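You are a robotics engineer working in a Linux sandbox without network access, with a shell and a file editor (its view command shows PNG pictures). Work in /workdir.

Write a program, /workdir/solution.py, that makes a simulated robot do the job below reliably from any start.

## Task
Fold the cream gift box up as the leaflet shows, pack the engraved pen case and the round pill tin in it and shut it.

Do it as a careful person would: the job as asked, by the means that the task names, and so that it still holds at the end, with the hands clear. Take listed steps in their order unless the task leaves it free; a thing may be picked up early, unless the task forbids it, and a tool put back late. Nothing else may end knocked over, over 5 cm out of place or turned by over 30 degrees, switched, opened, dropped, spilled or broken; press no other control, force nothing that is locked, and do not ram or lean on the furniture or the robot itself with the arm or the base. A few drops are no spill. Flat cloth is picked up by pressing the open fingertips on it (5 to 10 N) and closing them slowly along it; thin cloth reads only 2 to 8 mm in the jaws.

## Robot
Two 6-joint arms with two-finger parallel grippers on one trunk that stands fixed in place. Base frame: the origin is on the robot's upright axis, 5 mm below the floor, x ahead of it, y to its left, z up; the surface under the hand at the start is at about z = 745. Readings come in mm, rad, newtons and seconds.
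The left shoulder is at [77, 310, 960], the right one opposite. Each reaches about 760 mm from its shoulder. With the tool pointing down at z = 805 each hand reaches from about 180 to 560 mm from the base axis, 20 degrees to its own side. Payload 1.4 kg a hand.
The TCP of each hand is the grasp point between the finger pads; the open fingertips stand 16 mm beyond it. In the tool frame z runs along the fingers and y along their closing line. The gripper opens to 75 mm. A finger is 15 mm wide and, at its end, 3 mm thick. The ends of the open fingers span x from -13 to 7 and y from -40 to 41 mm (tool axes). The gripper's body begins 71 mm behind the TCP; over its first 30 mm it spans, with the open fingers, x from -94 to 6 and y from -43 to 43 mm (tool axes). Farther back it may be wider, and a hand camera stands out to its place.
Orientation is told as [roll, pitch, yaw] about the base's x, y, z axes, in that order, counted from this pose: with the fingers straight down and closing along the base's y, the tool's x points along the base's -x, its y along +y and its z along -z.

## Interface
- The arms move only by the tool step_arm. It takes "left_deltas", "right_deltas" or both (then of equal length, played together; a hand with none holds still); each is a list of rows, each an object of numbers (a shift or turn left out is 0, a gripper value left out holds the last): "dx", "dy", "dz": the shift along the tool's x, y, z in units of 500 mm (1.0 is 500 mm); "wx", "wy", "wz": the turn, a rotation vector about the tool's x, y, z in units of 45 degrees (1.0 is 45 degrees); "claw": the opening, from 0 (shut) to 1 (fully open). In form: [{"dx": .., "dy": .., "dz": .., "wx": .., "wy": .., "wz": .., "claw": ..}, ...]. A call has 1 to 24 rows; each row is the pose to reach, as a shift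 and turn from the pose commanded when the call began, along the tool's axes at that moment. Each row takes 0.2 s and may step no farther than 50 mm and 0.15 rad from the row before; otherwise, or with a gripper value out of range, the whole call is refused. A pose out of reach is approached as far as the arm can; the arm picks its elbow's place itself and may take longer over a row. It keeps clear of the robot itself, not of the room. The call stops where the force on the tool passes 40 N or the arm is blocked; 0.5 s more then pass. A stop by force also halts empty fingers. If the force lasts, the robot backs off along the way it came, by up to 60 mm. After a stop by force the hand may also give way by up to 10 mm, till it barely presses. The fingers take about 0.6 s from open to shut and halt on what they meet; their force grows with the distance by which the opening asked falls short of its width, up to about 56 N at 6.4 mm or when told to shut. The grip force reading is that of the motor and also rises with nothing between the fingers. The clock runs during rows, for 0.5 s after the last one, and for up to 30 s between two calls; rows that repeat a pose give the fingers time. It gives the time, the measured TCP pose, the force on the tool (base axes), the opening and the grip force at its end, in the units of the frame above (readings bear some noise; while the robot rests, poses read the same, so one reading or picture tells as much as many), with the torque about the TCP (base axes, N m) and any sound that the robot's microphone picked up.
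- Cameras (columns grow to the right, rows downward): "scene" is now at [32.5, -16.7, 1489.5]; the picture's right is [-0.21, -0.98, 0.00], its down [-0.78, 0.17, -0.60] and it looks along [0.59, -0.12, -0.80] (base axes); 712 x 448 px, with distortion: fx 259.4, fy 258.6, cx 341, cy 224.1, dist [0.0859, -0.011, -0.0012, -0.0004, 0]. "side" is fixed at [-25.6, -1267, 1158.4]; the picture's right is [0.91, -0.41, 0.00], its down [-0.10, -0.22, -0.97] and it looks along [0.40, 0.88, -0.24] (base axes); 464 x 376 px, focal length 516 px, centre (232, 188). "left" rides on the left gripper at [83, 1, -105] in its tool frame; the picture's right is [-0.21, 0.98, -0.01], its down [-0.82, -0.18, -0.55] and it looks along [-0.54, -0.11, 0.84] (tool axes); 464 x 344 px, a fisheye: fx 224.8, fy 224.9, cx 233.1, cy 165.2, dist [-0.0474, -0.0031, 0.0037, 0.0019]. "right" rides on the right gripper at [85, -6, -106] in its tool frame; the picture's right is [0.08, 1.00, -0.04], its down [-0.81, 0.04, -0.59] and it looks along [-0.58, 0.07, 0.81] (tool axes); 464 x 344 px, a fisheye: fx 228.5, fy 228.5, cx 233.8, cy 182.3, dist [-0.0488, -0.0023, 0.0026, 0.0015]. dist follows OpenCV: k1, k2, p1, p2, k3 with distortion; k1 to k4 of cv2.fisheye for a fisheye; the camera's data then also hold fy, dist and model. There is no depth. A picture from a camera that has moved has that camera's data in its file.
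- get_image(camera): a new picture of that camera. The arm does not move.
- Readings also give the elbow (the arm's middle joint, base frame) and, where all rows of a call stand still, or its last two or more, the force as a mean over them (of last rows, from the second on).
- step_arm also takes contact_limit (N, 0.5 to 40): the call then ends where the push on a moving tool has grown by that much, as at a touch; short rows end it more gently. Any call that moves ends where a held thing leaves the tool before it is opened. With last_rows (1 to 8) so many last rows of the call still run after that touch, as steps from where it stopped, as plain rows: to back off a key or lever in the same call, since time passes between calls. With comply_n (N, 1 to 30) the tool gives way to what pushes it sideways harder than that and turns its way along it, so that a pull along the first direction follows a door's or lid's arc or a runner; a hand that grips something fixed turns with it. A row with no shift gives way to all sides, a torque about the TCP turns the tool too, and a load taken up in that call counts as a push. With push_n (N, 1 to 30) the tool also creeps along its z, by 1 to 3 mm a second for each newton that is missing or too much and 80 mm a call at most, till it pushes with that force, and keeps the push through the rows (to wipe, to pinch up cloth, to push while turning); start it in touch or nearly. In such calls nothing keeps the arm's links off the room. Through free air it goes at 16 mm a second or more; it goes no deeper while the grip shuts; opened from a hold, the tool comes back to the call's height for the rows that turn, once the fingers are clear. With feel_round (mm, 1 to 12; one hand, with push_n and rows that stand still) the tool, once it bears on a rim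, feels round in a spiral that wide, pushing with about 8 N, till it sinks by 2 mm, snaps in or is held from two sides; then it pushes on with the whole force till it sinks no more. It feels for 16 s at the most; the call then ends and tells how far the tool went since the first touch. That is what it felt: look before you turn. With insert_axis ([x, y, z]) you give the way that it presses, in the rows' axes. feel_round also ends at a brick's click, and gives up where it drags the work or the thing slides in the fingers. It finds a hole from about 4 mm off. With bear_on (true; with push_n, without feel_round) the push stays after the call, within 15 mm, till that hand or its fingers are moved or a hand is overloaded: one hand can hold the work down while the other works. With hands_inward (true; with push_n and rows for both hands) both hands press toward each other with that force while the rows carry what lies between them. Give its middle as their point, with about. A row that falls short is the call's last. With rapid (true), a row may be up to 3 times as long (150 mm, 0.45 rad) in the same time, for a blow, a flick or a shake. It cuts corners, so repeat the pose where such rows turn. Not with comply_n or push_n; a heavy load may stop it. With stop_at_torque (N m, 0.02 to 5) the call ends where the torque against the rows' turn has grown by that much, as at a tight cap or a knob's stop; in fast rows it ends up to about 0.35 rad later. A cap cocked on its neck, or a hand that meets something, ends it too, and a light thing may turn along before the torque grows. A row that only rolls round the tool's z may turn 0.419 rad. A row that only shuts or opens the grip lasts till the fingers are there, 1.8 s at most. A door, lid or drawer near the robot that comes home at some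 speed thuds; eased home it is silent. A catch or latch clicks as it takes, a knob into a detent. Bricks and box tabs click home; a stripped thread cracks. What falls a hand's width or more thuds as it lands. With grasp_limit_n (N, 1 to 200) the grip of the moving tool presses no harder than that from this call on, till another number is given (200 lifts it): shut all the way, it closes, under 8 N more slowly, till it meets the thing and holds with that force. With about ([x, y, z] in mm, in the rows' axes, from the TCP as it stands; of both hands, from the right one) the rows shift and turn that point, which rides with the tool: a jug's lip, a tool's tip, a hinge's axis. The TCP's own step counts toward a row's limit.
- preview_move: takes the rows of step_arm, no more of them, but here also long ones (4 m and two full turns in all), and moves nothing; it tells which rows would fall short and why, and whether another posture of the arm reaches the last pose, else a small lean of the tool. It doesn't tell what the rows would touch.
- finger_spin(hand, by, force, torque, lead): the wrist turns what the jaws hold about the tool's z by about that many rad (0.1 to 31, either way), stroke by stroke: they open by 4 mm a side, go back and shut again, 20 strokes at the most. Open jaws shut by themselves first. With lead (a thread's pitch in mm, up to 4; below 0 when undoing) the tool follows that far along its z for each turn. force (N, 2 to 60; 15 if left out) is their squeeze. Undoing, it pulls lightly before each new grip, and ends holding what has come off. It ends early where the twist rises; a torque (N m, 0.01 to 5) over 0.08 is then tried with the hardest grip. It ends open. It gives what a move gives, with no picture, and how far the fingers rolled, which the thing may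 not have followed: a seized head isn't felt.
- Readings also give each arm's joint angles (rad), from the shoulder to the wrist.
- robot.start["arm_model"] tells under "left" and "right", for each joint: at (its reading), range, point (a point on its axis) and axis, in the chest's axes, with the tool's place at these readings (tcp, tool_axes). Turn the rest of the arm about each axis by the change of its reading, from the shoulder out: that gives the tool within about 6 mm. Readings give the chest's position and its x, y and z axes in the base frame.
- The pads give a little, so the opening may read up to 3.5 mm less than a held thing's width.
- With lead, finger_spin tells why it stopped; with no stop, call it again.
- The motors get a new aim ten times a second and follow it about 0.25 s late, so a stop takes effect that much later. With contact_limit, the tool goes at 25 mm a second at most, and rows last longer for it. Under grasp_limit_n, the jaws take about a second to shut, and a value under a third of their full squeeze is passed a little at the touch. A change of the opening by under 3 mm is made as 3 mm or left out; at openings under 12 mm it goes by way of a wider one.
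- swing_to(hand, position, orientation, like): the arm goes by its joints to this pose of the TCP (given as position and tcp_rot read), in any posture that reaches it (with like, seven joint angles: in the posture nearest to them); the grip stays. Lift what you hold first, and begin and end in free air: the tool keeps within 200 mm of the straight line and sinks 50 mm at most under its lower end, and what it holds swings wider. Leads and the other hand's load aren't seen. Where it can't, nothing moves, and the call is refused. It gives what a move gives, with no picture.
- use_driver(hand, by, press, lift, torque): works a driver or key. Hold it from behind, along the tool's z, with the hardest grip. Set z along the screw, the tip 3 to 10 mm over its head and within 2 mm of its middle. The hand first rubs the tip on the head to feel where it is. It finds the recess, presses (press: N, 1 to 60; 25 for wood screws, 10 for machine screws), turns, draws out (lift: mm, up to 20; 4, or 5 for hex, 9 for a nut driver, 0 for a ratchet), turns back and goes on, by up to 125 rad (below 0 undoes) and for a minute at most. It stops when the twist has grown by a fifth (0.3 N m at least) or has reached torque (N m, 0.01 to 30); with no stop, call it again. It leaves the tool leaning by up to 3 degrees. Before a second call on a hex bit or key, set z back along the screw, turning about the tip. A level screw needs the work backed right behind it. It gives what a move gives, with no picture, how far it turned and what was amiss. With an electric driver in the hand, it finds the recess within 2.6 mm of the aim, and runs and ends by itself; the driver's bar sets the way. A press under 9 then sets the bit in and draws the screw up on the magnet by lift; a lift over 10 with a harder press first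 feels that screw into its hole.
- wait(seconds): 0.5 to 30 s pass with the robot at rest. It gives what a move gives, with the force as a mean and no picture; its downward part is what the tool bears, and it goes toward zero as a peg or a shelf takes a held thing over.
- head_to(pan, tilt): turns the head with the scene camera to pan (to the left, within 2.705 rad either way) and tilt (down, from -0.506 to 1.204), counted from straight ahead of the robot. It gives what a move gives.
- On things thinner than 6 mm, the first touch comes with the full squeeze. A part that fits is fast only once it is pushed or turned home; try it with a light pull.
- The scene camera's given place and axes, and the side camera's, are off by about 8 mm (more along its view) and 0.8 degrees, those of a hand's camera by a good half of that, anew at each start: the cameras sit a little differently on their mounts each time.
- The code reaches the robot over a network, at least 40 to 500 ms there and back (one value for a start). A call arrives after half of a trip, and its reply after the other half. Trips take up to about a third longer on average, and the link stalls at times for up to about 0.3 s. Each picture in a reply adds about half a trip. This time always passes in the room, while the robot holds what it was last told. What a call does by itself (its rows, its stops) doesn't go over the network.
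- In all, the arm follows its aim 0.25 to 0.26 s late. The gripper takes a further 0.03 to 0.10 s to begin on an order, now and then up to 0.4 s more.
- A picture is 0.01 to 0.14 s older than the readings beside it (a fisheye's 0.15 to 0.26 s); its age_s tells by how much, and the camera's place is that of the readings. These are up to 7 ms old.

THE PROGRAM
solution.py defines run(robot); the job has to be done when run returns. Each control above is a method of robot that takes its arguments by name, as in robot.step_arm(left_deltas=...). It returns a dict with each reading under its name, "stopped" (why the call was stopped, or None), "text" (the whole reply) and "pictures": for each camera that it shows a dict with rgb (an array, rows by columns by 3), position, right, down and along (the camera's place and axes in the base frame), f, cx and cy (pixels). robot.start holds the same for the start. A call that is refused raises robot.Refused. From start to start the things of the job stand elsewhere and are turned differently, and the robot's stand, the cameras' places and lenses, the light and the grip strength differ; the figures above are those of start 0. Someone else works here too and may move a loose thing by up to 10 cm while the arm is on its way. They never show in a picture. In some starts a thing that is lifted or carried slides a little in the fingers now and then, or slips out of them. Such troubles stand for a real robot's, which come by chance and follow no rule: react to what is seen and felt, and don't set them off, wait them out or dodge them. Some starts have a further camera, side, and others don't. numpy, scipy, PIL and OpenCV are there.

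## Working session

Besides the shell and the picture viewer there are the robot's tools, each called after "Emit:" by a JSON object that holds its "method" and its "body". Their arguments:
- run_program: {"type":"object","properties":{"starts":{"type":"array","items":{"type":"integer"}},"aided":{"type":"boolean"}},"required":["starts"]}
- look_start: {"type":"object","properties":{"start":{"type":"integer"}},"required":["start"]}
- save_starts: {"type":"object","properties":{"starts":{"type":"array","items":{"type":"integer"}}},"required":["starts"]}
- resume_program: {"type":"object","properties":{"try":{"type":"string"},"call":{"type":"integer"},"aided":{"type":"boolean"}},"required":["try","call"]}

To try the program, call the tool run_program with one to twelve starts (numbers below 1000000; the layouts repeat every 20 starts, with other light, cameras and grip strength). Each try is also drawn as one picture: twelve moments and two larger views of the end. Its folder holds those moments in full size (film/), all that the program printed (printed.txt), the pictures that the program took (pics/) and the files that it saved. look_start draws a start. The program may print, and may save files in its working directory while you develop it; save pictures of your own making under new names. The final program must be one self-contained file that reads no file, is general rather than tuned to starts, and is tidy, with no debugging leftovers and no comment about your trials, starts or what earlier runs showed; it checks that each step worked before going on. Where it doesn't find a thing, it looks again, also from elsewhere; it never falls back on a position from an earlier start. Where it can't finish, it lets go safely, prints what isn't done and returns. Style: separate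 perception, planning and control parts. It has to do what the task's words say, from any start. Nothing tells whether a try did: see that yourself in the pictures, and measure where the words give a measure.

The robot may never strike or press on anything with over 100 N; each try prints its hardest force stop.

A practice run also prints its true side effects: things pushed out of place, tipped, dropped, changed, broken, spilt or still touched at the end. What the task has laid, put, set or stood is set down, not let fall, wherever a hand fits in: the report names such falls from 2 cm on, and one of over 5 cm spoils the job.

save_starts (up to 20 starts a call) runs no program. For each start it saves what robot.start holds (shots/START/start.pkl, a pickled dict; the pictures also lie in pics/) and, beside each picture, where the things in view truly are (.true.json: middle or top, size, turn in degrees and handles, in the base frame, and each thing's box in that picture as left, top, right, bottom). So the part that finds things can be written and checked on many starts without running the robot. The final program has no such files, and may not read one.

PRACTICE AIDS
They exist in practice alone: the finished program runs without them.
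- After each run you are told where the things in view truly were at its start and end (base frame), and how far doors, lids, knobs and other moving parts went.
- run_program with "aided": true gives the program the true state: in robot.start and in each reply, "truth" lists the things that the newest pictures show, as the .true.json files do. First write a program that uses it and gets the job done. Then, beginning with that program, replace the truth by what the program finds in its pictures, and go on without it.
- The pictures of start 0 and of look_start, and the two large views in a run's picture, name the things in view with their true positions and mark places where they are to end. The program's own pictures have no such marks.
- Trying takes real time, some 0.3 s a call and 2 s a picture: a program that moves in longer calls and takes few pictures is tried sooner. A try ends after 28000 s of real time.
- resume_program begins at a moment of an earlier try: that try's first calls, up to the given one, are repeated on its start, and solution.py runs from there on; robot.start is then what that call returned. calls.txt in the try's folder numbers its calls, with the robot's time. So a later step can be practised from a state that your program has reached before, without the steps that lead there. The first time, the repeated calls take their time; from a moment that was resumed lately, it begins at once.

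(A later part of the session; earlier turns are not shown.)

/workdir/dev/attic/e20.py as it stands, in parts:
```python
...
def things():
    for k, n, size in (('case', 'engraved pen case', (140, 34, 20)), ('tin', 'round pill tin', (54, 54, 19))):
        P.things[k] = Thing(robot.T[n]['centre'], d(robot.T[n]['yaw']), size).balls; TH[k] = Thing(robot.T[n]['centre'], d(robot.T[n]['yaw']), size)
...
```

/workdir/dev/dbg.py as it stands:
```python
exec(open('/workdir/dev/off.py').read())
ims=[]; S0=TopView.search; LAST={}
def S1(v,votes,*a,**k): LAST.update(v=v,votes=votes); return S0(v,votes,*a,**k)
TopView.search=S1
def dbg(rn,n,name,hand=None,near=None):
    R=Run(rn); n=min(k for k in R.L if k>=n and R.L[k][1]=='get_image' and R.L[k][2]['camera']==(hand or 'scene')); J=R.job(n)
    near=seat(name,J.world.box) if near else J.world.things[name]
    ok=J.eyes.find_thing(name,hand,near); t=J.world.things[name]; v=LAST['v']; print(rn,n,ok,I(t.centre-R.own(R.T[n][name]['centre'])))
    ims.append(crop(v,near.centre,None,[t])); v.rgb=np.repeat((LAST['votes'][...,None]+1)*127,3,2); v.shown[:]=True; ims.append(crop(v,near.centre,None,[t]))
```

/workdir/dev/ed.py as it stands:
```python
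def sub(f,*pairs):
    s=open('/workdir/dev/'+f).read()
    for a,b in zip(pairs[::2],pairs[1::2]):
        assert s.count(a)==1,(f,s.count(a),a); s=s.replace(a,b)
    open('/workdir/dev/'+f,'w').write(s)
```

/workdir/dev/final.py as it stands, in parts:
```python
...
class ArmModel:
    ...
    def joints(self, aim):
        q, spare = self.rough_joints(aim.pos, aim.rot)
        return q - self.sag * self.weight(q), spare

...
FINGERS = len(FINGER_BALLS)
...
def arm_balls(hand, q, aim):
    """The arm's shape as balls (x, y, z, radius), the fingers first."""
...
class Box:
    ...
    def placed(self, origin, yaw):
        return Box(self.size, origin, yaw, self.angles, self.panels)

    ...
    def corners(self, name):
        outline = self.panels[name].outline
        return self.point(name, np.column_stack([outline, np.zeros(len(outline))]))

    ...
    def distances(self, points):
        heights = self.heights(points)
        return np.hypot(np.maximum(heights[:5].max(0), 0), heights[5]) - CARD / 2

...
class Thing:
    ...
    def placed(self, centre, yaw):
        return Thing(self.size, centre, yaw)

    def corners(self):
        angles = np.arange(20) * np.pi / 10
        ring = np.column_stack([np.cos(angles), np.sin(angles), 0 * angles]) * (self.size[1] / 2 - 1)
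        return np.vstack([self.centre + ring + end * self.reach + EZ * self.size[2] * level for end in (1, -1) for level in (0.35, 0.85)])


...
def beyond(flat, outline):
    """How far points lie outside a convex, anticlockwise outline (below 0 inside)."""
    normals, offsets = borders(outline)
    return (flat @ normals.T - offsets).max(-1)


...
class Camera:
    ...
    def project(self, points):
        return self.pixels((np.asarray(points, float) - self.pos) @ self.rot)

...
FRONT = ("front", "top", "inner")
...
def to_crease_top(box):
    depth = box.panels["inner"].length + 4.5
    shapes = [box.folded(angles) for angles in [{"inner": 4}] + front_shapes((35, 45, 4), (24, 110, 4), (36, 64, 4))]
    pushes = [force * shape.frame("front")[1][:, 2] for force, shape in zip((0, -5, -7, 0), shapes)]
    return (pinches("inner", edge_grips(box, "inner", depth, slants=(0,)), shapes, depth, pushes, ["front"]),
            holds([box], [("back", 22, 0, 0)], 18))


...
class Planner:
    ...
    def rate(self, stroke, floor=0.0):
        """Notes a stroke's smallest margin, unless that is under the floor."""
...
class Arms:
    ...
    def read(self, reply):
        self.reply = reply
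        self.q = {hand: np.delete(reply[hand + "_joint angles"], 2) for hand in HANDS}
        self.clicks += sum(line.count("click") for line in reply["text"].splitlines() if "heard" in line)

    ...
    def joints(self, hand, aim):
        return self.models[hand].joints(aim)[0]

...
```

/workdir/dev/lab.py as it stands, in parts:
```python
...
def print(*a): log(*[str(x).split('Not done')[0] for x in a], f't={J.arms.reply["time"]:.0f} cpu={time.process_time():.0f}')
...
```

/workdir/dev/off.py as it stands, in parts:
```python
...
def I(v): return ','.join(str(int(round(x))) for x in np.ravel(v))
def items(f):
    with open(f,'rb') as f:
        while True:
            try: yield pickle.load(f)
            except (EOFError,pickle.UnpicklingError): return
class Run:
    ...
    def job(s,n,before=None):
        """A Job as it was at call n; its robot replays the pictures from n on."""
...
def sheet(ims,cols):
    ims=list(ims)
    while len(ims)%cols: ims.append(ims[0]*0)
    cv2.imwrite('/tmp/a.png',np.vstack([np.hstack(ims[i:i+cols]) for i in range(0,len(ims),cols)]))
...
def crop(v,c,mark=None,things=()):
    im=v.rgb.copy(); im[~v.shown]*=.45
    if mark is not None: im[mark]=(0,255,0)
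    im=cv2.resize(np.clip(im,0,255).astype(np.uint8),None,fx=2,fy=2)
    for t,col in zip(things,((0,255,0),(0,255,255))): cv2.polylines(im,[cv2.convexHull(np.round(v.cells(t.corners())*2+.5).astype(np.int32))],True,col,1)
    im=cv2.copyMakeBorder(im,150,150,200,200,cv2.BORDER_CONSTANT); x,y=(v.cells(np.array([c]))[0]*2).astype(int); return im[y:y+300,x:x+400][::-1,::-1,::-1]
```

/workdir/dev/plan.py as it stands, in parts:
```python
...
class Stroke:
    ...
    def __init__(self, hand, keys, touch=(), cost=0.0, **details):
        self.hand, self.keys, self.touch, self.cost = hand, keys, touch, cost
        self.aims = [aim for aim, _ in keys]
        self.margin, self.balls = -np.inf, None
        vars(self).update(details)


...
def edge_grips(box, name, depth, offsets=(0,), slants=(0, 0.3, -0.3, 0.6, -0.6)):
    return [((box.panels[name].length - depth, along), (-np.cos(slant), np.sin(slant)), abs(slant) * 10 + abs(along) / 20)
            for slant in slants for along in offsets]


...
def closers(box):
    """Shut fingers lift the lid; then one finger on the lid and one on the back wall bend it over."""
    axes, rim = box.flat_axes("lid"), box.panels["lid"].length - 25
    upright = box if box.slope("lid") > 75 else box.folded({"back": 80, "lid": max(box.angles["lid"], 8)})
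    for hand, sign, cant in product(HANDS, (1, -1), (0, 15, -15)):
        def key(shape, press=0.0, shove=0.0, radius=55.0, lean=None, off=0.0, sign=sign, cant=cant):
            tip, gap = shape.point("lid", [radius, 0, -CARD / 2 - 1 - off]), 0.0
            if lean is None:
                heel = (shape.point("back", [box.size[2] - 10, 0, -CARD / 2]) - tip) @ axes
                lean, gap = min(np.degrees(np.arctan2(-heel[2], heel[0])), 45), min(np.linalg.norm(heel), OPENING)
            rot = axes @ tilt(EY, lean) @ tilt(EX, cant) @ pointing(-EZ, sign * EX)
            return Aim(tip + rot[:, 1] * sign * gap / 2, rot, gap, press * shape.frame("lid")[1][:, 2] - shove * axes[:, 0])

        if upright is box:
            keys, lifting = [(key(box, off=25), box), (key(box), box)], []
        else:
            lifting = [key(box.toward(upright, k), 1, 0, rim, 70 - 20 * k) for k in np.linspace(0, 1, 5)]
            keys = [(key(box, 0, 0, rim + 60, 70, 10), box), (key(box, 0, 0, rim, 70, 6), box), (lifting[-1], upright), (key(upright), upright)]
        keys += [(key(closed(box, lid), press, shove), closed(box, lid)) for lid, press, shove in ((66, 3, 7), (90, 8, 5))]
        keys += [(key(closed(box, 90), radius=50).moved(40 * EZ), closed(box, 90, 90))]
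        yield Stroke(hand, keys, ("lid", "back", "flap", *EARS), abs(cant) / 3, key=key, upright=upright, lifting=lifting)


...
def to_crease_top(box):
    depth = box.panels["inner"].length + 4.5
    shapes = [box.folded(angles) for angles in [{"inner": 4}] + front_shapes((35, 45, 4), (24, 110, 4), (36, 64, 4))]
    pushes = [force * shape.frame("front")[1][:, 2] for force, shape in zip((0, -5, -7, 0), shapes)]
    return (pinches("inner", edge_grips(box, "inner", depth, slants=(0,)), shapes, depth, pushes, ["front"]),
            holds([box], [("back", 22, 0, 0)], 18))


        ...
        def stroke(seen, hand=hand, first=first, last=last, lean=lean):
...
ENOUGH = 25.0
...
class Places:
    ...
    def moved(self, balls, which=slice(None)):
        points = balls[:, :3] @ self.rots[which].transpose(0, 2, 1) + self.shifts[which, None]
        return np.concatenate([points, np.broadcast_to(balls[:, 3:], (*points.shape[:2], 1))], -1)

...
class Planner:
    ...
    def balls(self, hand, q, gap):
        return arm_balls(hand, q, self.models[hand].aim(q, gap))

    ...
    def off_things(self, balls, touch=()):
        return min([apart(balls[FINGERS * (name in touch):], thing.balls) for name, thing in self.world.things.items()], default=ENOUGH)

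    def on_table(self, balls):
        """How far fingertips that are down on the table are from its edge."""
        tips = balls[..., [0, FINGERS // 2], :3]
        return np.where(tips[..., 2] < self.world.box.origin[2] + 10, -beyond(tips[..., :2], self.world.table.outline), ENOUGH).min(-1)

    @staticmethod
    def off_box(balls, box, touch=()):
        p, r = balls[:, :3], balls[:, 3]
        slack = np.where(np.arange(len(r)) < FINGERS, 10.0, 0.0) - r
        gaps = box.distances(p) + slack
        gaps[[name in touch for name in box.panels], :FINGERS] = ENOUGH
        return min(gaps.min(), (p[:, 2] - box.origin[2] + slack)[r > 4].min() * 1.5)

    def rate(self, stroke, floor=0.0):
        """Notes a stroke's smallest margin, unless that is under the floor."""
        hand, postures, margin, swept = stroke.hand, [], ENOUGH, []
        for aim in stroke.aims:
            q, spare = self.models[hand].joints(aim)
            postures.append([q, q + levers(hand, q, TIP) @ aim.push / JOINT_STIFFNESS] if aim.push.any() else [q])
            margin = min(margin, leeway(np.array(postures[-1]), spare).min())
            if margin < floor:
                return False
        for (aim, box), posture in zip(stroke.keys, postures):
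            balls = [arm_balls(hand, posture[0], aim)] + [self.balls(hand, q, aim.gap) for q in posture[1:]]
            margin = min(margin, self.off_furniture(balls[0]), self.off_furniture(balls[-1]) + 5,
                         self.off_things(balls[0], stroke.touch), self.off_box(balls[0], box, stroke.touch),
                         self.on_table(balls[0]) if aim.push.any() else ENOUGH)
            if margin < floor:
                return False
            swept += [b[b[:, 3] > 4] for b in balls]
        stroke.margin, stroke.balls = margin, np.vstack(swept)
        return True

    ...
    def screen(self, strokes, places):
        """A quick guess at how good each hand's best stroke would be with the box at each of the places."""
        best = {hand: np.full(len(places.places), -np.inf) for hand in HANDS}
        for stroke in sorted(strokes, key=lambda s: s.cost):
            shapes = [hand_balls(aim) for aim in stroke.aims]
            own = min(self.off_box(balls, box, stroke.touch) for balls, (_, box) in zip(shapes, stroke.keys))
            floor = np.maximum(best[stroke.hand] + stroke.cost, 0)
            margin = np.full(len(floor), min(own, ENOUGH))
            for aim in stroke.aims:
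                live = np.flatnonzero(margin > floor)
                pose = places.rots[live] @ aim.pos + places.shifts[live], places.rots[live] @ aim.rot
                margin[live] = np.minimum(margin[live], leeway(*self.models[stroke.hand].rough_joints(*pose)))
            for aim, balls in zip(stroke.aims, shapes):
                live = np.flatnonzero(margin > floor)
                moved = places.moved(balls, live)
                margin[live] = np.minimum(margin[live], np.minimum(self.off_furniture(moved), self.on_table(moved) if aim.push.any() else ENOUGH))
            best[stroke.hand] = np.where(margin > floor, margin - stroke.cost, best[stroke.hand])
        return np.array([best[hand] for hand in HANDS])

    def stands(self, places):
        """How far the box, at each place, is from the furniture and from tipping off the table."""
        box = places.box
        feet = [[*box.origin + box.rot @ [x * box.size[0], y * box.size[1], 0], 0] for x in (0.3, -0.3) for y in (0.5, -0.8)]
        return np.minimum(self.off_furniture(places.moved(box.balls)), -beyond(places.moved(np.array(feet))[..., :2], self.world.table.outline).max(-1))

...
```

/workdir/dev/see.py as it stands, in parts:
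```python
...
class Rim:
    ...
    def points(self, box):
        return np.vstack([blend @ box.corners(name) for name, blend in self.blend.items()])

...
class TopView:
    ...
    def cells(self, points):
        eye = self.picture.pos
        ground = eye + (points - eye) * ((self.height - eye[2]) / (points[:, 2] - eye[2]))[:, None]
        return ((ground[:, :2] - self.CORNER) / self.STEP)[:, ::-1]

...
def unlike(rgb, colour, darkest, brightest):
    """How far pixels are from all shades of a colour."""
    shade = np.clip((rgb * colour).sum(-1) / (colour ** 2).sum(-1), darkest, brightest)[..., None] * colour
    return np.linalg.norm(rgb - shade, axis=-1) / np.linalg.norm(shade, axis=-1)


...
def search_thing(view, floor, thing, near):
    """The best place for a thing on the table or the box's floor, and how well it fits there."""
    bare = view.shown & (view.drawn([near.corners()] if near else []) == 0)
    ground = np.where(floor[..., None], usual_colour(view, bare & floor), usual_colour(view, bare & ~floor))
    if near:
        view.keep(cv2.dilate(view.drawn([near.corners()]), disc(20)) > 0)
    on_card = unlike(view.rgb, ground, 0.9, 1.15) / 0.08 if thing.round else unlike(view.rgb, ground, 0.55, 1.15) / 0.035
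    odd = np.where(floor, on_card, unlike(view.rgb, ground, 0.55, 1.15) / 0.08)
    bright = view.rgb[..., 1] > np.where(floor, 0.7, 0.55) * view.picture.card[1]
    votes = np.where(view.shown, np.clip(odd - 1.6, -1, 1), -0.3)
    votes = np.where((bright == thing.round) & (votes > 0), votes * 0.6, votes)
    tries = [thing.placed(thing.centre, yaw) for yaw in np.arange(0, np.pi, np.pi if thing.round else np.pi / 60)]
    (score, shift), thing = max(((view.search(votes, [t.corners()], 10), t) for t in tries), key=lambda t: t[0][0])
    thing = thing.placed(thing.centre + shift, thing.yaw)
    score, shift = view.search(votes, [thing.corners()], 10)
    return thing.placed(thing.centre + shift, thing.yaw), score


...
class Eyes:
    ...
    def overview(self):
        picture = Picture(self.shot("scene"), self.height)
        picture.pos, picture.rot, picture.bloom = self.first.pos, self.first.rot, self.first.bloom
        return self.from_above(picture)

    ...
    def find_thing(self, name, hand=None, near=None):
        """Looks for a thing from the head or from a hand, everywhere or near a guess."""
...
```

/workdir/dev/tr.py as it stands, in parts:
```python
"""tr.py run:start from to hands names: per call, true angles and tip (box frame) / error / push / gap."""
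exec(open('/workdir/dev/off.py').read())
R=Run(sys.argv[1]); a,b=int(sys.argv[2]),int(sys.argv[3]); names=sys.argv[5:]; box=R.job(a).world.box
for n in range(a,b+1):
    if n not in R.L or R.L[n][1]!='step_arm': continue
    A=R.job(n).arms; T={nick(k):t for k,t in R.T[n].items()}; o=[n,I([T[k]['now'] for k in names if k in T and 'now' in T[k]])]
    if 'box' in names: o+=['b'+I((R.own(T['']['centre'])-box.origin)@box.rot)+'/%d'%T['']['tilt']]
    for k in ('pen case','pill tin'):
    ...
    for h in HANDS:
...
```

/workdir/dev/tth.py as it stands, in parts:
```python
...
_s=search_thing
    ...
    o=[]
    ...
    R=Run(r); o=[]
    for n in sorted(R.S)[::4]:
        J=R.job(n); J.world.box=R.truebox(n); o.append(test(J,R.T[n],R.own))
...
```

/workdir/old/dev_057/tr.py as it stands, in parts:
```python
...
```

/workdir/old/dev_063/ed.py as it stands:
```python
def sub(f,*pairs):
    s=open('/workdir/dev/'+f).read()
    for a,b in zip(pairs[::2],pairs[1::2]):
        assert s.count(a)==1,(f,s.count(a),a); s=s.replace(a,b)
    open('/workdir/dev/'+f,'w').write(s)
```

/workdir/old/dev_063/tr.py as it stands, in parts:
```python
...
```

View /tmp/a.png

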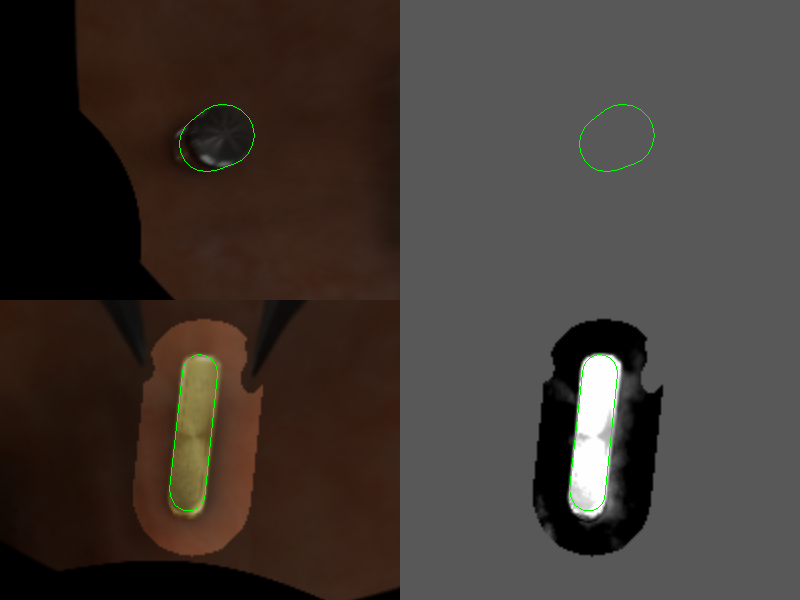

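```bash
cd /workdir/dev && python - <<'E'
from ed import sub
sub('see.py','((self.height - eye[2]) / (points[:, 2] - eye[2]))[:, None]','((eye[2] - self.height) / np.maximum(eye[2] - points[:, 2], 5))[:, None]')
E
bash mk; python - <<'E'
exec(open('/workdir/dev/dbg.py').read())
dbg('064:2',649,'pill tin','left')
R=Run('064:2'); J=R.job(693); print({k:I((t.centre-J.world.box.origin)@J.world.box.rot) for k,t in J.world.things.items()})
for rn in ('064:7','064:5'):
  R=Run(rn); J=R.job(450 if rn=='064:7' else 372); P=J.planner; b=J.world.box
  w,h=[list(s) for s in to_crease_top(b.placed([375,60,b.origin[2]],0))]
  s=max([s for s in w if P.rate(s,-150)],key=lambda s:s.margin); a,bx=s.keys[3]
  B=arm_balls(s.hand,P.models[s.hand].joints(a)[0],a); g=bx.distances(B[:,:3])-B[:,3]; g[:,:FINGERS]+=10
  print(b.size,{k:(round(x.min()),x.argmin()-FINGERS,I((B[x.argmin(),:3]-bx.origin)@bx.rot)) for k,x in zip(bx.panels,g) if x.min()<15 and k not in FRONT})
E
python tth.py 064:2 064:7
```

```text
064:2 653 True -3,2,-8
{'pen case': '-9,6,3', 'pill tin': '-6,38,3'}
[181.2 164.9  54.2] {'side+': (0, np.int64(6), '80,36,72'), 'front ear+': (7, np.int64(-2), '67,75,61')}
[192.7 176.3  52. ] {'side+': (3, np.int64(6), '80,39,71'), 'front ear+': (10, np.int64(-2), '67,79,60')}
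064:2 | 82:9,-2 81:-3,2 | 82:9,-2 80:-3,2 | 83:8,-1 81:-4,1 | 82:9,-2 80:-3,2 | 83:8,-1 81:-4,1 | 80:9,-2 81:-3,2 | 66:2,54 80:-3,1 | 54:7,1 42:51,-47
064:7 | 74:4,-3 58:0,2 | 74:3,-3 66:-4,5 | 73:6,-2 65:-4,4 | 73:4,-3 65:-4,5 | 73:5,-1 66:-4,4
```

```bash
cd /workdir/dev && python - <<'E'
from ed import sub
sub('plan.py','edge_grips(box, "inner", depth, slants=(0,))','edge_grips(box, "inner", depth, (0, 20, -20), (0,))')
E
bash mk; python - <<'E'
exec(open('/workdir/dev/dbg.py').read())
R=Run('064:2')
for n,name in ((sorted(R.S)[24],'pen case'),(690,'pill tin')):
    n=max(k for k in R.L if k<=n+8*(n==690) and R.L[k][1]=='get_image' and R.L[k][2]['camera']=='scene')
    J=R.job(n); J.world.things={}; ok=J.eyes.find_thing(name); t=J.world.things.get(name); v=LAST['v']; c=J.world.box.origin; print(n,ok)
    ims.append(crop(v,c,None,[t] if t else [])); v.rgb=np.repeat((LAST['votes'][...,None]+1)*127,3,2); v.shown[:]=True; ims.append(crop(v,c,None,[t] if t else []))
sheet(ims,2)
E
```

```text
648 True
698 True
```

View /tmp/a.png

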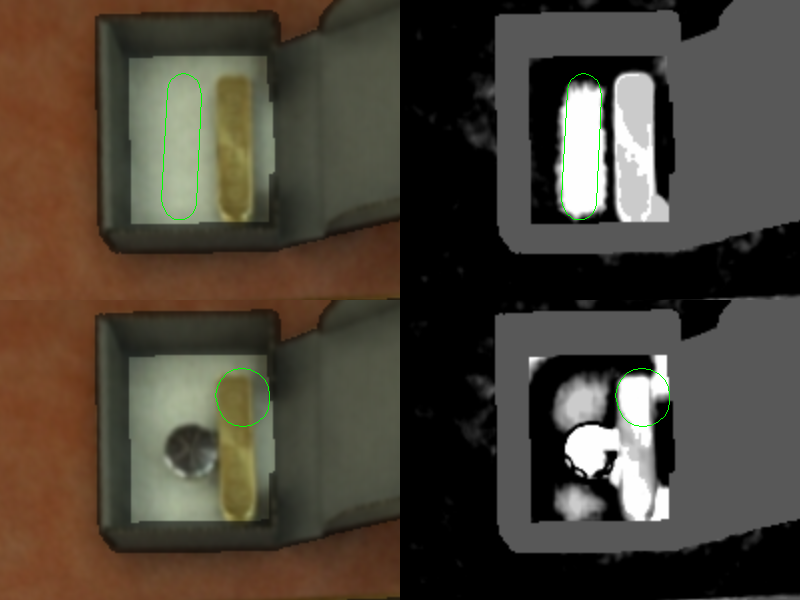

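```bash
cd /workdir/dev && python - <<'E'
from ed import sub
sub('see.py','''    on_card = unlike(view.rgb, ground, 0.9, 1.15) / 0.08 if thing.round else unlike(view.rgb, ground, 0.55, 1.15) / 0.035
''','''    golden = 1 - view.rgb[..., 2] / (view.rgb[..., 0] + 1) * ground[..., 0] / ground[..., 2]
    on_card = unlike(view.rgb, ground, 0.9, 2.0) / 0.08 * (golden < 0.2) if thing.round else golden / 0.09
''')
E
bash mk; sed -i 's/sorted(R.S)\[::4\]/sorted(R.S)[-int(os.environ.get("N",4)):]/' tth.py; sed -i '2a import os' tth.py; N=7 python tth.py 064:2 063:5; bash simall 2>&1 | grep -o "[a-z_:+-]*=[0-9]*\|OK\|Stopped.*\|^[0-9]*:\|Error.*" | tr '\n' ' '; bash mk lab.py
```

```text
064:2 | 57:6,2 80:-3,1 | 57:6,2 81:-3,1 | 61:6,2 80:-3,1 | 56:6,2 54:4,5 | 60:7,3 62:1,1 | 60:-4,3 63:4,1 | 64:-4,3 56:6,-4
063:5 | 84:6,0 74:-4,-1 | 77:1,2 75:-4,-1 | 78:1,2 78:-4,3 | 11:NO 10:NO | 10:NO 10:NO | 10:NO 8:NO | 11:NO 10:NO
0: OK 1: OK 2: OK 3: OK 4: OK 5: OK 6: OK 7: OK 8: OK 9: OK 10: OK 11: OK 12: OK 13: OK 14: OK 15: OK 16: OK 17: OK 18: OK 19: OK 
```

```bash
cd /workdir/dev && python - <<'E'
from ed import sub
sub('plan.py','''        self.margin, self.balls = -np.inf, None
''','''        self.margin, self.balls, self.footprint = -np.inf, None, None
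''',
'''key=key, upright=upright, lifting=lifting)''','''key=key, upright=upright, lifting=lifting,
                     footprint=np.column_stack([box.corners("base"), [15.0] * 4]))''',
'''    @staticmethod
    def off_box(''','''    def off_edge(self, balls):
        """How far some balls are inside the table's edge."""
        return (-beyond(balls[..., :2], self.world.table.outline) - balls[..., 3]).min(-1)

    @staticmethod
    def off_box(''',
'''        hand, postures, margin, swept = stroke.hand, [], ENOUGH, []
''','''        hand, postures, swept = stroke.hand, [], []
        margin = ENOUGH if stroke.footprint is None else min(self.off_edge(stroke.footprint), ENOUGH)
''',
'''            margin = np.full(len(floor), min(own, ENOUGH))
''','''            margin = np.full(len(floor), min(own, ENOUGH))
            if stroke.footprint is not None:
                margin = np.minimum(margin, self.off_edge(places.moved(stroke.footprint)))
''',
'''-beyond(places.moved(np.array(feet))[..., :2], self.world.table.outline).max(-1))''','''self.off_edge(places.moved(np.array(feet))))''')
E
bash mk; bash simall 2>&1 | grep -o "[a-z_:+-]*=[0-9]*\|OK\|Stopped.*\|^[0-9]*:\|Error.*\|\[shut[^]]*" | tr '\n' ' '; bash mk lab.py
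```

```text
0: OK 1: OK 2: OK 3: OK 4: OK 5: [shut>412,107,-1 OK 6: OK 7: OK 8: OK 9: OK 10: OK 11: OK 12: OK 13: OK 14: OK 15: OK 16: OK 17: [shut>412,-60,-178 OK 18: OK 19: [shut>375,60,-0 OK 
```

Emit:
{"method": "run_program", "body": {"starts": [2,5,7,17], "aided": true}}

```text
start 2: the program ran to its end; ended at 1898 s after 699 calls; force stops 1, the hardest at 40 N; side effects: none; picture: runs/065_start2/film.png
truly, at the start (base frame, mm): cream gift box middle [381.0, 112.0, 740.0], turned -168.0 degrees; engraved pen case middle [459.0, -290.0, 749.0], turned 173.0 degrees; cream gift box inside top [381.0, 110.0, 742.0], turned -168.0 degrees; round pill tin middle [393.0, 386.0, 748.0], turned 4.0 degrees; cream gift box wall top middle [354.0, 241.0, 740.0], turned to -0.0 degrees (shut 90.0, open 0.0); cream gift box front wall middle [360.0, 215.0, 740.0], turned to -0.0 degrees (shut 90.0, open 0.0); cream gift box inner wall middle [349.0, 267.0, 740.0], turned to 0.0 degrees (shut 90.0, open 0.0); cream gift box left front ear middle [478.0, 242.0, 740.0], turned to -0.0 degrees (shut 90.0, open 0.0); cream gift box right front ear middle [240.0, 193.0, 740.0], turned to -0.0 degrees (shut 90.0, open 0.0); cream gift box left side middle [500.0, 136.0, 740.0], turned to 0.0 degrees (shut 90.0, open 0.0); cream gift box right side middle [262.0, 88.0, 740.0], turned to 0.0 degrees (shut 90.0, open 0.0); cream gift box back wall middle [402.0, 9.0, 740.0], turned to -0.0 degrees (shut 90.0, open 0.0); cream gift box left back ear middle [521.0, 34.0, 740.0], turned to 0.0 degrees (shut 90.0, open 0.0); cream gift box right back ear middle [283.0, -15.0, 740.0], turned to 0.0 degrees (shut 90.0, open 0.0); cream gift box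 lid flap middle [441.0, -182.0, 740.0], turned to 0.0 degrees (shut 90.0, open 0.0); cream gift box lid middle [422.0, -89.0, 740.0], turned to 0.0 degrees (shut 90.0, open 0.0)
truly, at the end (base frame, mm): cream gift box middle [381.0, 93.0, 740.0], turned -179.0 degrees; engraved pen case middle [373.0, 56.0, 752.0], turned -179.0 degrees; cream gift box inside top [381.0, 91.0, 742.0], turned -179.0 degrees; round pill tin middle [378.0, 119.0, 751.0], turned 7.0 degrees; cream gift box wall top middle [379.0, 172.0, 787.0], turned to 80.6 degrees (shut 90.0, open 0.0); cream gift box front wall middle [379.0, 175.0, 764.0], turned to 89.5 degrees (shut 90.0, open 0.0); cream gift box inner wall middle [379.0, 168.0, 765.0], turned to 98.5 degrees (shut 90.0, open 0.0); cream gift box left front ear middle [448.0, 172.0, 764.0], turned to 89.6 degrees (shut 90.0, open 0.0); cream gift box lid flap middle [380.0, 163.0, 761.0], turned to 84.5 degrees (shut 90.0, open 0.0); cream gift box right front ear middle [311.0, 170.0, 764.0], turned to 89.6 degrees (shut 90.0, open 0.0)
truly, parts that move: cream gift box wall top turns from 90 (shut) to 0 (open) degrees: -0 at the start, -1.1 to 94.3 on the way, 80.6 at the end; cream gift box front wall turns from 90 (shut) to 0 (open) degrees: -0 at the start, -0.9 to 90.9 on the way, 89.5 at the end; cream gift box inner wall turns from 90 (shut) to 0 (open) degrees: 0 at the start, 0 to 109.5 on the way, 98.5 at the end; cream gift box left front ear turns from 90 (shut) to 0 (open) degrees: -0 at the start, -8.3 to 156.2 on the way, 89.6 at the end; cream gift box right front ear turns from 90 (shut) to 0 (open) degrees: -0 at the start, -12.2 to 156.9 on the way, 89.6 at the end; cream gift box left side turns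 from 90 (shut) to 0 (open) degrees: 0 at the start, 0 to 138.4 on the way, 89.7 at the end; cream gift box right side turns from 90 (shut) to 0 (open) degrees: 0 at the start, 0 to 140.3 on the way, 89.7 at the end; cream gift box back wall turns from 90 (shut) to 0 (open) degrees: -0 at the start, -0.7 to 90.5 on the way, 87.4 at the end

start 5: the program ran to its end; ended at 1900 s after 789 calls; force stops 0; side effects: none; picture: runs/065_start5/film.png
truly, at the start (base frame, mm): cream gift box middle [483.0, 115.0, 744.0], turned -178.0 degrees; engraved pen case middle [570.0, -352.0, 753.0], turned -76.0 degrees; cream gift box inside top [483.0, 113.0, 746.0], turned -178.0 degrees; round pill tin middle [433.0, 456.0, 753.0], turned 110.0 degrees; cream gift box right back ear middle [364.0, -2.0, 744.0], turned to 0.0 degrees (shut 90.0, open 0.0); cream gift box right lid wing middle [377.0, -114.0, 744.0], turned to 0.0 degrees (shut 90.0, open 0.0); cream gift box right side middle [361.0, 112.0, 744.0], turned to 0.0 degrees (shut 90.0, open 0.0); cream gift box right front ear middle [358.0, 225.0, 744.0], turned to -0.0 degrees (shut 90.0, open 0.0); cream gift box back wall middle [486.0, 1.0, 744.0], turned to -0.0 degrees (shut 90.0, open 0.0); cream gift box lid middle [489.0, -108.0, 744.0], turned to 0.0 degrees (shut 90.0, open 0.0); cream gift box front wall middle [480.0, 229.0, 744.0], turned to -0.0 degrees (shut 90.0, open 0.0); cream gift box wall top middle [479.0, 258.0, 744.0], turned to -0.0 degrees (shut 90.0, open 0.0); cream gift box lid flap middle [492.0, -212.0, 744.0], turned to 0.0 degrees (shut 90.0, open 0.0); cream gift box inner wall middle [478.0, 287.0, 744.0], turned to -0.0 degrees (shut 90.0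, open 0.0); cream gift box left lid wing middle [600.0, -108.0, 744.0], turned to 0.0 degrees (shut 90.0, open 0.0); cream gift box left back ear middle [608.0, 5.0, 744.0], turned to 0.0 degrees (shut 90.0, open 0.0)
truly, at the end (base frame, mm): cream gift box middle [435.0, 220.0, 744.0], turned -177.0 degrees; engraved pen case middle [431.0, 177.0, 756.0], turned 4.0 degrees; cream gift box inside top [435.0, 219.0, 746.0], turned -177.0 degrees; round pill tin middle [427.0, 246.0, 756.0], turned 115.0 degrees; cream gift box wall top middle [430.0, 305.0, 796.0], turned to 82.2 degrees (shut 90.0, open 0.0); cream gift box front wall middle [430.0, 308.0, 770.0], turned to 89.5 degrees (shut 90.0, open 0.0); cream gift box right front ear middle [363.0, 301.0, 771.0], turned to 89.6 degrees (shut 90.0, open 0.0); cream gift box inner wall middle [430.0, 301.0, 771.0], turned to 97.0 degrees (shut 90.0, open 0.0); cream gift box left front ear middle [497.0, 309.0, 770.0], turned to 89.6 degrees (shut 90.0, open 0.0); cream gift box right side middle [339.0, 215.0, 770.0], turned to 88.8 degrees (shut 90.0, open 0.0); cream gift box lid flap middle [445.0, 36.0, 949.0], turned to 55.7 degrees (shut 90.0, open 0.0); cream gift box left side middle [531.0, 226.0, 770.0], turned to 88.9 degrees (shut 90.0, open 0.0); cream gift box right lid wing middle [350.0, 72.0, 867.0], turned to 84.9 degrees (shut 90.0, open 0.0); cream gift box left lid wing middle [538.0, 82.0, 867.0], turned to 77.5 degrees (shut 90.0, open 0.0); cream gift box lid middle [444.0, 60.0, 855.0], turned to 20.0 degrees (shut 90.0, open 0.0)
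truly, parts that move: cream gift box right back ear turns from 90 (shut) to 0 (open) degrees: 0 at the start, -22.7 to 157.3 on the way, 90.2 at the end; cream gift box right lid wing turns from 90 (shut) to 0 (open) degrees: 0 at the start, 0 to 149.6 on the way, 84.9 at the end; cream gift box right side turns from 90 (shut) to 0 (open) degrees: 0 at the start, 0 to 144.3 on the way, 88.8 at the end; cream gift box right front ear turns from 90 (shut) to 0 (open) degrees: -0 at the start, -22.8 to 156.5 on the way, 89.6 at the end; cream gift box back wall turns from 90 (shut) to 0 (open) degrees: -0 at the start, -0.6 to 90.6 on the way, 44.6 at the end; cream gift box lid turns from 90 (shut) to 0 (open) degrees: 0 at the start, -1.9 to 40.4 on the way, 20 at the end; cream gift box front wall turns from 90 (shut) to 0 (open) degrees: -0 at the start, -0.6 to 91.1 on the way, 89.5 at the end; cream gift box wall top turns from 90 (shut) to 0 (open) degrees: -0 at the start, -2.3 to 109 on the way, 82.2 at the end

start 7: the program ran to its end; ended at 1620 s after 638 calls; force stops 0; side effects: none; picture: runs/065_start7/film.png
truly, at the start (base frame, mm): cream gift box middle [360.0, 168.0, 750.0], turned 171.0 degrees; engraved pen case middle [490.0, -247.0, 759.0], turned 24.0 degrees; cream gift box inside top [360.0, 166.0, 752.0], turned 171.0 degrees; round pill tin middle [209.0, 352.0, 759.0], turned 171.0 degrees; cream gift box right front ear middle [262.0, 291.0, 750.0], turned to -0.0 degrees (shut 90.0, open 0.0); cream gift box front wall middle [378.0, 275.0, 750.0], turned to -0.0 degrees (shut 90.0, open 0.0); cream gift box right side middle [245.0, 186.0, 750.0], turned to 0.0 degrees (shut 90.0, open 0.0); cream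 gift box wall top middle [383.0, 305.0, 750.0], turned to -0.0 degrees (shut 90.0, open 0.0); cream gift box inner wall middle [387.0, 334.0, 750.0], turned to -0.0 degrees (shut 90.0, open 0.0); cream gift box right back ear middle [228.0, 80.0, 750.0], turned to 0.0 degrees (shut 90.0, open 0.0); cream gift box left front ear middle [493.0, 253.0, 750.0], turned to -0.0 degrees (shut 90.0, open 0.0); cream gift box back wall middle [343.0, 60.0, 750.0], turned to -0.0 degrees (shut 90.0, open 0.0); cream gift box left side middle [476.0, 149.0, 750.0], turned to 0.0 degrees (shut 90.0, open 0.0); cream gift box lid flap middle [310.0, -139.0, 750.0], turned to 0.0 degrees (shut 90.0, open 0.0); cream gift box left back ear middle [458.0, 43.0, 750.0], turned to 0.0 degrees (shut 90.0, open 0.0); cream gift box right lid wing middle [220.0, -28.0, 750.0], turned to 0.0 degrees (shut 90.0, open 0.0)
truly, at the end (base frame, mm): cream gift box middle [377.0, 112.0, 788.0], turned 177.0 degrees; engraved pen case middle [490.0, -247.0, 759.0], turned 24.0 degrees; cream gift box inside top [377.0, 110.0, 788.0], turned 177.0 degrees; round pill tin middle [209.0, 352.0, 759.0], turned 171.0 degrees; cream gift box wall top middle [379.0, 156.0, 872.0], turned to 80.8 degrees (shut 90.0, open 0.0); cream gift box front wall middle [380.0, 172.0, 849.0], turned to 89.5 degrees (shut 90.0, open 0.0); cream gift box inner wall middle [380.0, 165.0, 847.0], turned to 98.4 degrees (shut 90.0, open 0.0); cream gift box left front ear middle [443.0, 165.0, 848.0], turned to 89.6 degrees (shut 90.0, open 0.0); cream gift box right front ear middle [317.0, 172.0, 848.0], turned to 89.6 degrees (shut 90.0, open 0.0); cream gift box lid flap middle [361.0, -189.0, 757.0], turned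 to 16.4 degrees (shut 90.0, open 0.0)
truly, parts that move: cream gift box right front ear turns from 90 (shut) to 0 (open) degrees: -0 at the start, -17.8 to 157.3 on the way, 89.6 at the end; cream gift box front wall turns from 90 (shut) to 0 (open) degrees: -0 at the start, -2.1 to 90.7 on the way, 89.5 at the end; cream gift box right side turns from 90 (shut) to 0 (open) degrees: 0 at the start, 0 to 144.3 on the way, 88.7 at the end; cream gift box wall top turns from 90 (shut) to 0 (open) degrees: -0 at the start, -0.8 to 98.1 on the way, 80.8 at the end; cream gift box inner wall turns from 90 (shut) to 0 (open) degrees: -0 at the start, -0 to 110.7 on the way, 98.4 at the end; cream gift box right back ear turns from 90 (shut) to 0 (open) degrees: 0 at the start, -22.1 to 156.5 on the way, 89.3 at the end; cream gift box left front ear turns from 90 (shut) to 0 (open) degrees: -0 at the start, -16.8 to 156.2 on the way, 89.6 at the end; cream gift box back wall turns from 90 (shut) to 0 (open) degrees: -0 at the start, -1.3 to 77.5 on the way, 27.5 at the end

start 17: the program ran to its end; ended at 1878 s after 848 calls; force stops 0; side effects: none; picture: runs/065_start17/film.png
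truly, at the start (base frame, mm): cream gift box middle [424.0, 104.0, 737.0], turned 24.0 degrees; engraved pen case middle [435.0, -277.0, 746.0], turned -1.0 degrees; cream gift box inside top [423.0, 106.0, 739.0], turned 24.0 degrees; round pill tin middle [569.0, 345.0, 746.0], turned -81.0 degrees; cream gift box left front ear middle [351.0, -51.0, 737.0], turned to -0.0 degrees (shut 90.0, open 0.0); cream gift box left side middle [305.0, 51.0, 737.0], turned to 0.0 degrees (shut 90.0, open 0.0); cream gift box wall top middle [481.0, -24.0, 737.0], turned to -0.0 degrees (shut 90.0, open 0.0); cream gift box inner wall middle [493.0, -51.0, 737.0], turned to -0.0 degrees (shut 90.0, open 0.0); cream gift box lid flap middle [294.0, 394.0, 737.0], turned to 0.0 degrees (shut 90.0, open 0.0); cream gift box front wall middle [469.0, 3.0, 737.0], turned to -0.0 degrees (shut 90.0, open 0.0); cream gift box left back ear middle [261.0, 152.0, 737.0], turned to 0.0 degrees (shut 90.0, open 0.0); cream gift box lid middle [336.0, 302.0, 737.0], turned to -0.0 degrees (shut 90.0, open 0.0); cream gift box left lid wing middle [225.0, 256.0, 737.0], turned to 0.0 degrees (shut 90.0, open 0.0); cream gift box right lid wing middle [443.0, 354.0, 737.0], turned to 0.0 degrees (shut 90.0, open 0.0); cream gift box back wall middle [379.0, 205.0, 737.0], turned to -0.0 degrees (shut 90.0, open 0.0); cream gift box right front ear middle [588.0, 56.0, 737.0], turned to -0.0 degrees (shut 90.0, open 0.0)
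truly, at the end (base frame, mm): cream gift box middle [412.0, -257.0, 737.0], turned 1.0 degrees; engraved pen case middle [408.0, -218.0, 749.0], turned 0.0 degrees; cream gift box inside top [412.0, -255.0, 739.0], turned 1.0 degrees; round pill tin middle [405.0, -280.0, 749.0], turned -141.0 degrees; cream gift box lid flap middle [411.0, -184.0, 950.0], turned to 29.1 degrees (shut 90.0, open 0.0); cream gift box wall top middle [413.0, -337.0, 791.0], turned to 82.2 degrees (shut 90.0, open 0.0); cream gift box left lid wing middle [311.0, -177.0, 856.0], turned to 88.3 degrees (shut 90.0, open 0.0); cream gift box front wall middle [413.0, -341.0, 764.0], turned to 89.5 degrees (shut 90.0, open 0.0); cream gift box lid middle [410.0, -155.0, 856.0], turned to 49.9 degrees (shut 90.0, open 0.0); cream gift box inner wall middle [413.0, -334.0, 765.0], turned to 97.0 degrees (shut 90.0, open 0.0); cream gift box left front ear middle [340.0, -338.0, 764.0], turned to 89.6 degrees (shut 90.0, open 0.0); cream gift box right lid wing middle [517.0, -173.0, 856.0], turned to 68.0 degrees (shut 90.0, open 0.0); cream gift box right front ear middle [485.0, -336.0, 764.0], turned to 89.9 degrees (shut 90.0, open 0.0); cream gift box left side middle [308.0, -258.0, 764.0], turned to 89.1 degrees (shut 90.0, open 0.0); cream gift box right side middle [515.0, -255.0, 764.0], turned to 88.8 degrees (shut 90.0, open 0.0); cream gift box left back ear middle [336.0, -176.0, 764.0], turned to 87.9 degrees (shut 90.0, open 0.0)
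truly, parts that move: cream gift box left front ear turns from 90 (shut) to 0 (open) degrees: -0 at the start, -20 to 156.7 on the way, 89.6 at the end; cream gift box left side turns from 90 (shut) to 0 (open) degrees: 0 at the start, 0 to 143.4 on the way, 89.1 at the end; cream gift box wall top turns from 90 (shut) to 0 (open) degrees: -0 at the start, -0.5 to 106.4 on the way, 82.2 at the end; cream gift box inner wall turns from 90 (shut) to 0 (open) degrees: -0 at the start, -0 to 109.1 on the way, 97 at the end; cream gift box lid flap turns from 90 (shut) to 0 (open) degrees: 0 at the start, 0 to 98.3 on the way, 29.1 at the end; cream gift box front wall turns from 90 (shut) to 0 (open) degrees: -0 at the start, -1 to 91.2 on the way, 89.5 at the end; cream gift box left back ear turns from 90 (shut) to 0 (open) degrees: 0 at the start, -19.9 to 157 on the way, 87.9 at the end; cream gift box lid turns from 90 (shut) to 0 (open) degrees: -0 at the start, -1.9 to 88.4 on the way, 49.9 at the end
```

```bash
cd /workdir/dev; bash out 4 all | awk '/^==/{p=0; print} /^curl|curl_inner/{p=1} p' | grep -v "^lift" | cut -c1-230
```

```text
== 065_start2
curl_inner l20/21 STOP#440(2 (right): the force on t) -> front=90 top=80~83 inner=99^110~104 s+=89 s-=89 #466
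raise_back r15/14 -> back=24^77 #549
fold:w+ r23/25 -> w+=89^154 #575
fold:w- r24/23 -> w-=87^151 #601
fold:flap r22/25 -> back=30 flap=53^94~57 #623
shut r25/25 see case [9 -2] <pen case>378,62> see case/r [13 -0] see case [3 3] -> #640
see tin [-3 2] <pill tin>376,124> see tin/l [-3 -0] see tin [-4 17] -> #656
<pill tin>376,124> see tin/l [-0 3] see tin [1 3] -> #670
see case [3 3] see tin [1 3] shut r25/25 (heard: click, click #693) -> back=87 lid=95 flap=84^100~89 s+=90~95 #699
The box is folded, packed and shut t=1897 cpu=51
== 065_start5
curl_inner l12/15 (heard: click, click #437) -> front=90 top=82^93 inner=97^109 s+=89 s-=89 #448
[lift:w->392,107,15] -> #479
raise_back r25/19 -> back=22^79 #541
[fold:w+>383,112,-13] -> #552
fold:w+ r19/23 -> w+=89^156~92 #579
[fold:w->365,115,13] -> #590
fold:w- r23/19 -> back=28 w-=85^150 #616
fold:flap r25/25 -> flap=56^101 #637
[shut>416,116,-3] -> at 407,118,-2 #649
shut r25/25 see case [6 -0] <pen case>550,-355> see case/r [-2 -10] see case [7 -3] -> #666
<pen case>406,79> see case/r [5 -3] see case [0 0] -> #683
see tin [-3 1] <pill tin>408,146> see tin/l [-3 -1] see tin [-6 4] -> #698
see case [0 0] see tin [-6 4] shut r25/25 -> back=45^91 lid=20^40 flap=56 w+=82~89 at 413,147,-0 #728
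shut r23/25 -> back=44^91 lid=20^40 flap=56 at 429,188,1 #756
shut r10/16 -> back=45^91 lid=20^40 flap=56 w+=78~85 at 442,222,3 #785
[shut>499,-111,-27] Stopped because the pen case is out of reach t=1900 cpu=66
== 065_start7
curl_inner l12/11 (heard: click, click #429) -> front=90 top=81^98 inner=98^111 s+=89~92 s-=89 #441
raise_back r7/8 -> back=22^78 #526
fold:w+ r15/18 -> back=26 w+=85^149~88 #553
fold:w- r14/15 -> s+=89 fe+=90~64 w+=85~97 w-=88^153~79 poserr[13.4 -5.7] at 394,113,-11 misfit[23.5 7.8] #578
[fold:w->392,77,-3] MOVED? 58 -> s+=89 w+=85~93 at 382,128,-2 #585
fold:w- r25/17 -> be+=89~102 w+=85~105 w-=94^160~87 poserr[14.7 -2.3] at 396,115,-12 misfit[18.4 9.2] #606
fold:flap r20/22 MOVED? 20 -> front=90~96 s+=89~79 poserr[14.5 -3.2] misfit[20.2 3.2] #613
fold:flap r18/22 MOVED? 22 -> s-=89 poserr[14.2 -4.3] misfit[20.9 3.5] #620
fold:flap r19/22 MOVED? 23 -> poserr[14.1 -4.4] misfit[21 3.5] #627
fold:flap r19/22 MOVED? 23 -> poserr[14 -4.8] misfit[21.4 3.4] #634
Stopped because the flap doesn't stay up t=1620 cpu=71
== 065_start17
curl_inner r13/16 STOP#410(2 (right): the held thing) -> front=52^91 top=56^96~72 inner=25^57~10 at 335,-21,176 #422
curl_inner r12/18 (heard: click, click #456) -> front=90 top=82^91 inner=97^109 s+=89 s-=89 #468
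[lift:w+>386,-47,171] -> #480
raise_back l25/25 -> back=22^77 #584
fold:w+ l21/25 -> w+=89^159 #610
fold:w- l6/20 -> back=28 w-=85^150 #637
fold:flap l25/25 -> flap=54^98~58 #659
[shut>399,-63,181] <pen case>410,-390> see case/r [1 -3] see case [2 -5] -> #672
-> #685
shut l22/25 see case [2 -5] <pen case>396,-28> see case/r [-0 -1] STOP#692(the thing is not between the fingers) see case [4 -4] -> #701
<pen case>396,-28> see case/r [-0 -2] see case [4 4] -> #716
see tin [1 -3] <pill tin>397,-92> see tin/l [2 -2] see tin [-4 11] -> #732
see case [4 4] see tin [-4 11] shut l22/25 -> back=86~65 lid=50^88~30 flap=29^85~48 w-=88 #761
shut l23/25 -> back=52^68~40 lid=51~67 flap=29~21 w-=79~87 at 401,-136,183 #788
shut l24/25 -> back=67^84~50 lid=51 flap=29 w-=74~87 at 404,-184,182 #816
shut l22/21 -> back=51^70 lid=50 flap=29 w-=68~87 poserr[-0.9 -2.6] at 414,-259,181 #844
Stopped because the lid doesn't stay shut t=1878 cpu=70
```

```bash
cd /workdir/dev && python - <<'E'
exec(open('/workdir/dev/off.py').read())
ims=[]
for rn,n in (('065:2',699),('065:7',578),('065:17',761)):
    R=Run(rn); im=R.L[n][3]['pictures']['scene']['rgb']; J=R.job(n); v=J.eyes.overview(); c=v.picture.project(J.world.box.origin+[0,-50*(rn=='065:7'),40]).astype(int).ravel()
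    ims.append(cv2.resize(im[c[1]-65:c[1]+65,c[0]-95:c[0]+95],None,fx=2,fy=2,interpolation=cv2.INTER_CUBIC)[:,:,::-1].copy())
sheet(ims,3)
E
python tr.py 065:7 566 576 lr w- back box | cut -c1-120
```

```text
566 103,26 b-1,-10,37/26 | 26,-174,-3 e-4,5,-6 f-2,0,-20 g0 | -53,-232,45 e4,2,2 f4,0,-2 g50 
567 126,26 b-1,-10,37/26 | 27,-175,-2 e-3,4,-5 f-2,0,-20 g0 | -41,-232,39 e3,2,0 f3,0,-1 g50 
568 145,26 b-1,-10,37/26 | 28,-176,-1 e-2,3,-4 f-1,0,-20 g0 | -32,-233,30 e2,1,0 f2,0,-2 g50 
569 153,26 b-1,-10,37/26 | 28,-175,-2 e-2,4,-5 f-1,0,-20 g0 | -30,-232,26 e2,2,1 f1,0,-3 g50 
570 153,26 b-1,-10,37/26 | 28,-175,-2 e-2,4,-5 f-1,0,-20 g0 | -30,-232,26 e2,2,1 f1,0,-3 g50 
571 88,26 b-1,-10,37/26 | 29,-177,-1 e-1,2,-4 f0,0,-21 g0 | -76,-234,88 e0,0,1 f0,0,-1 g50 
572 88,26 b-1,-10,37/26 | 29,-177,-1 e-1,2,-4 f0,0,-21 g0 | 73,-454,301 e22,78,-68 f-1,0,2 g50 
573 88,26 b-1,-10,37/26 | 29,-177,-1 e-1,2,-4 f0,0,-21 g0 | 53,-534,366 e2,-2,-3 f0,0,0 g50 
575 88,26 b-1,-10,36/26 | 31,-157,101 e1,2,-2 f0,0,0 g0 | 53,-534,366 e2,-2,-3 f0,0,0 g50 
576 88,26 b-1,-10,36/26 | 9,288,365 e-1,1,2 f0,0,-1 g0 | 53,-534,366 e2,-1,-3 f0,0,0 g50 
```

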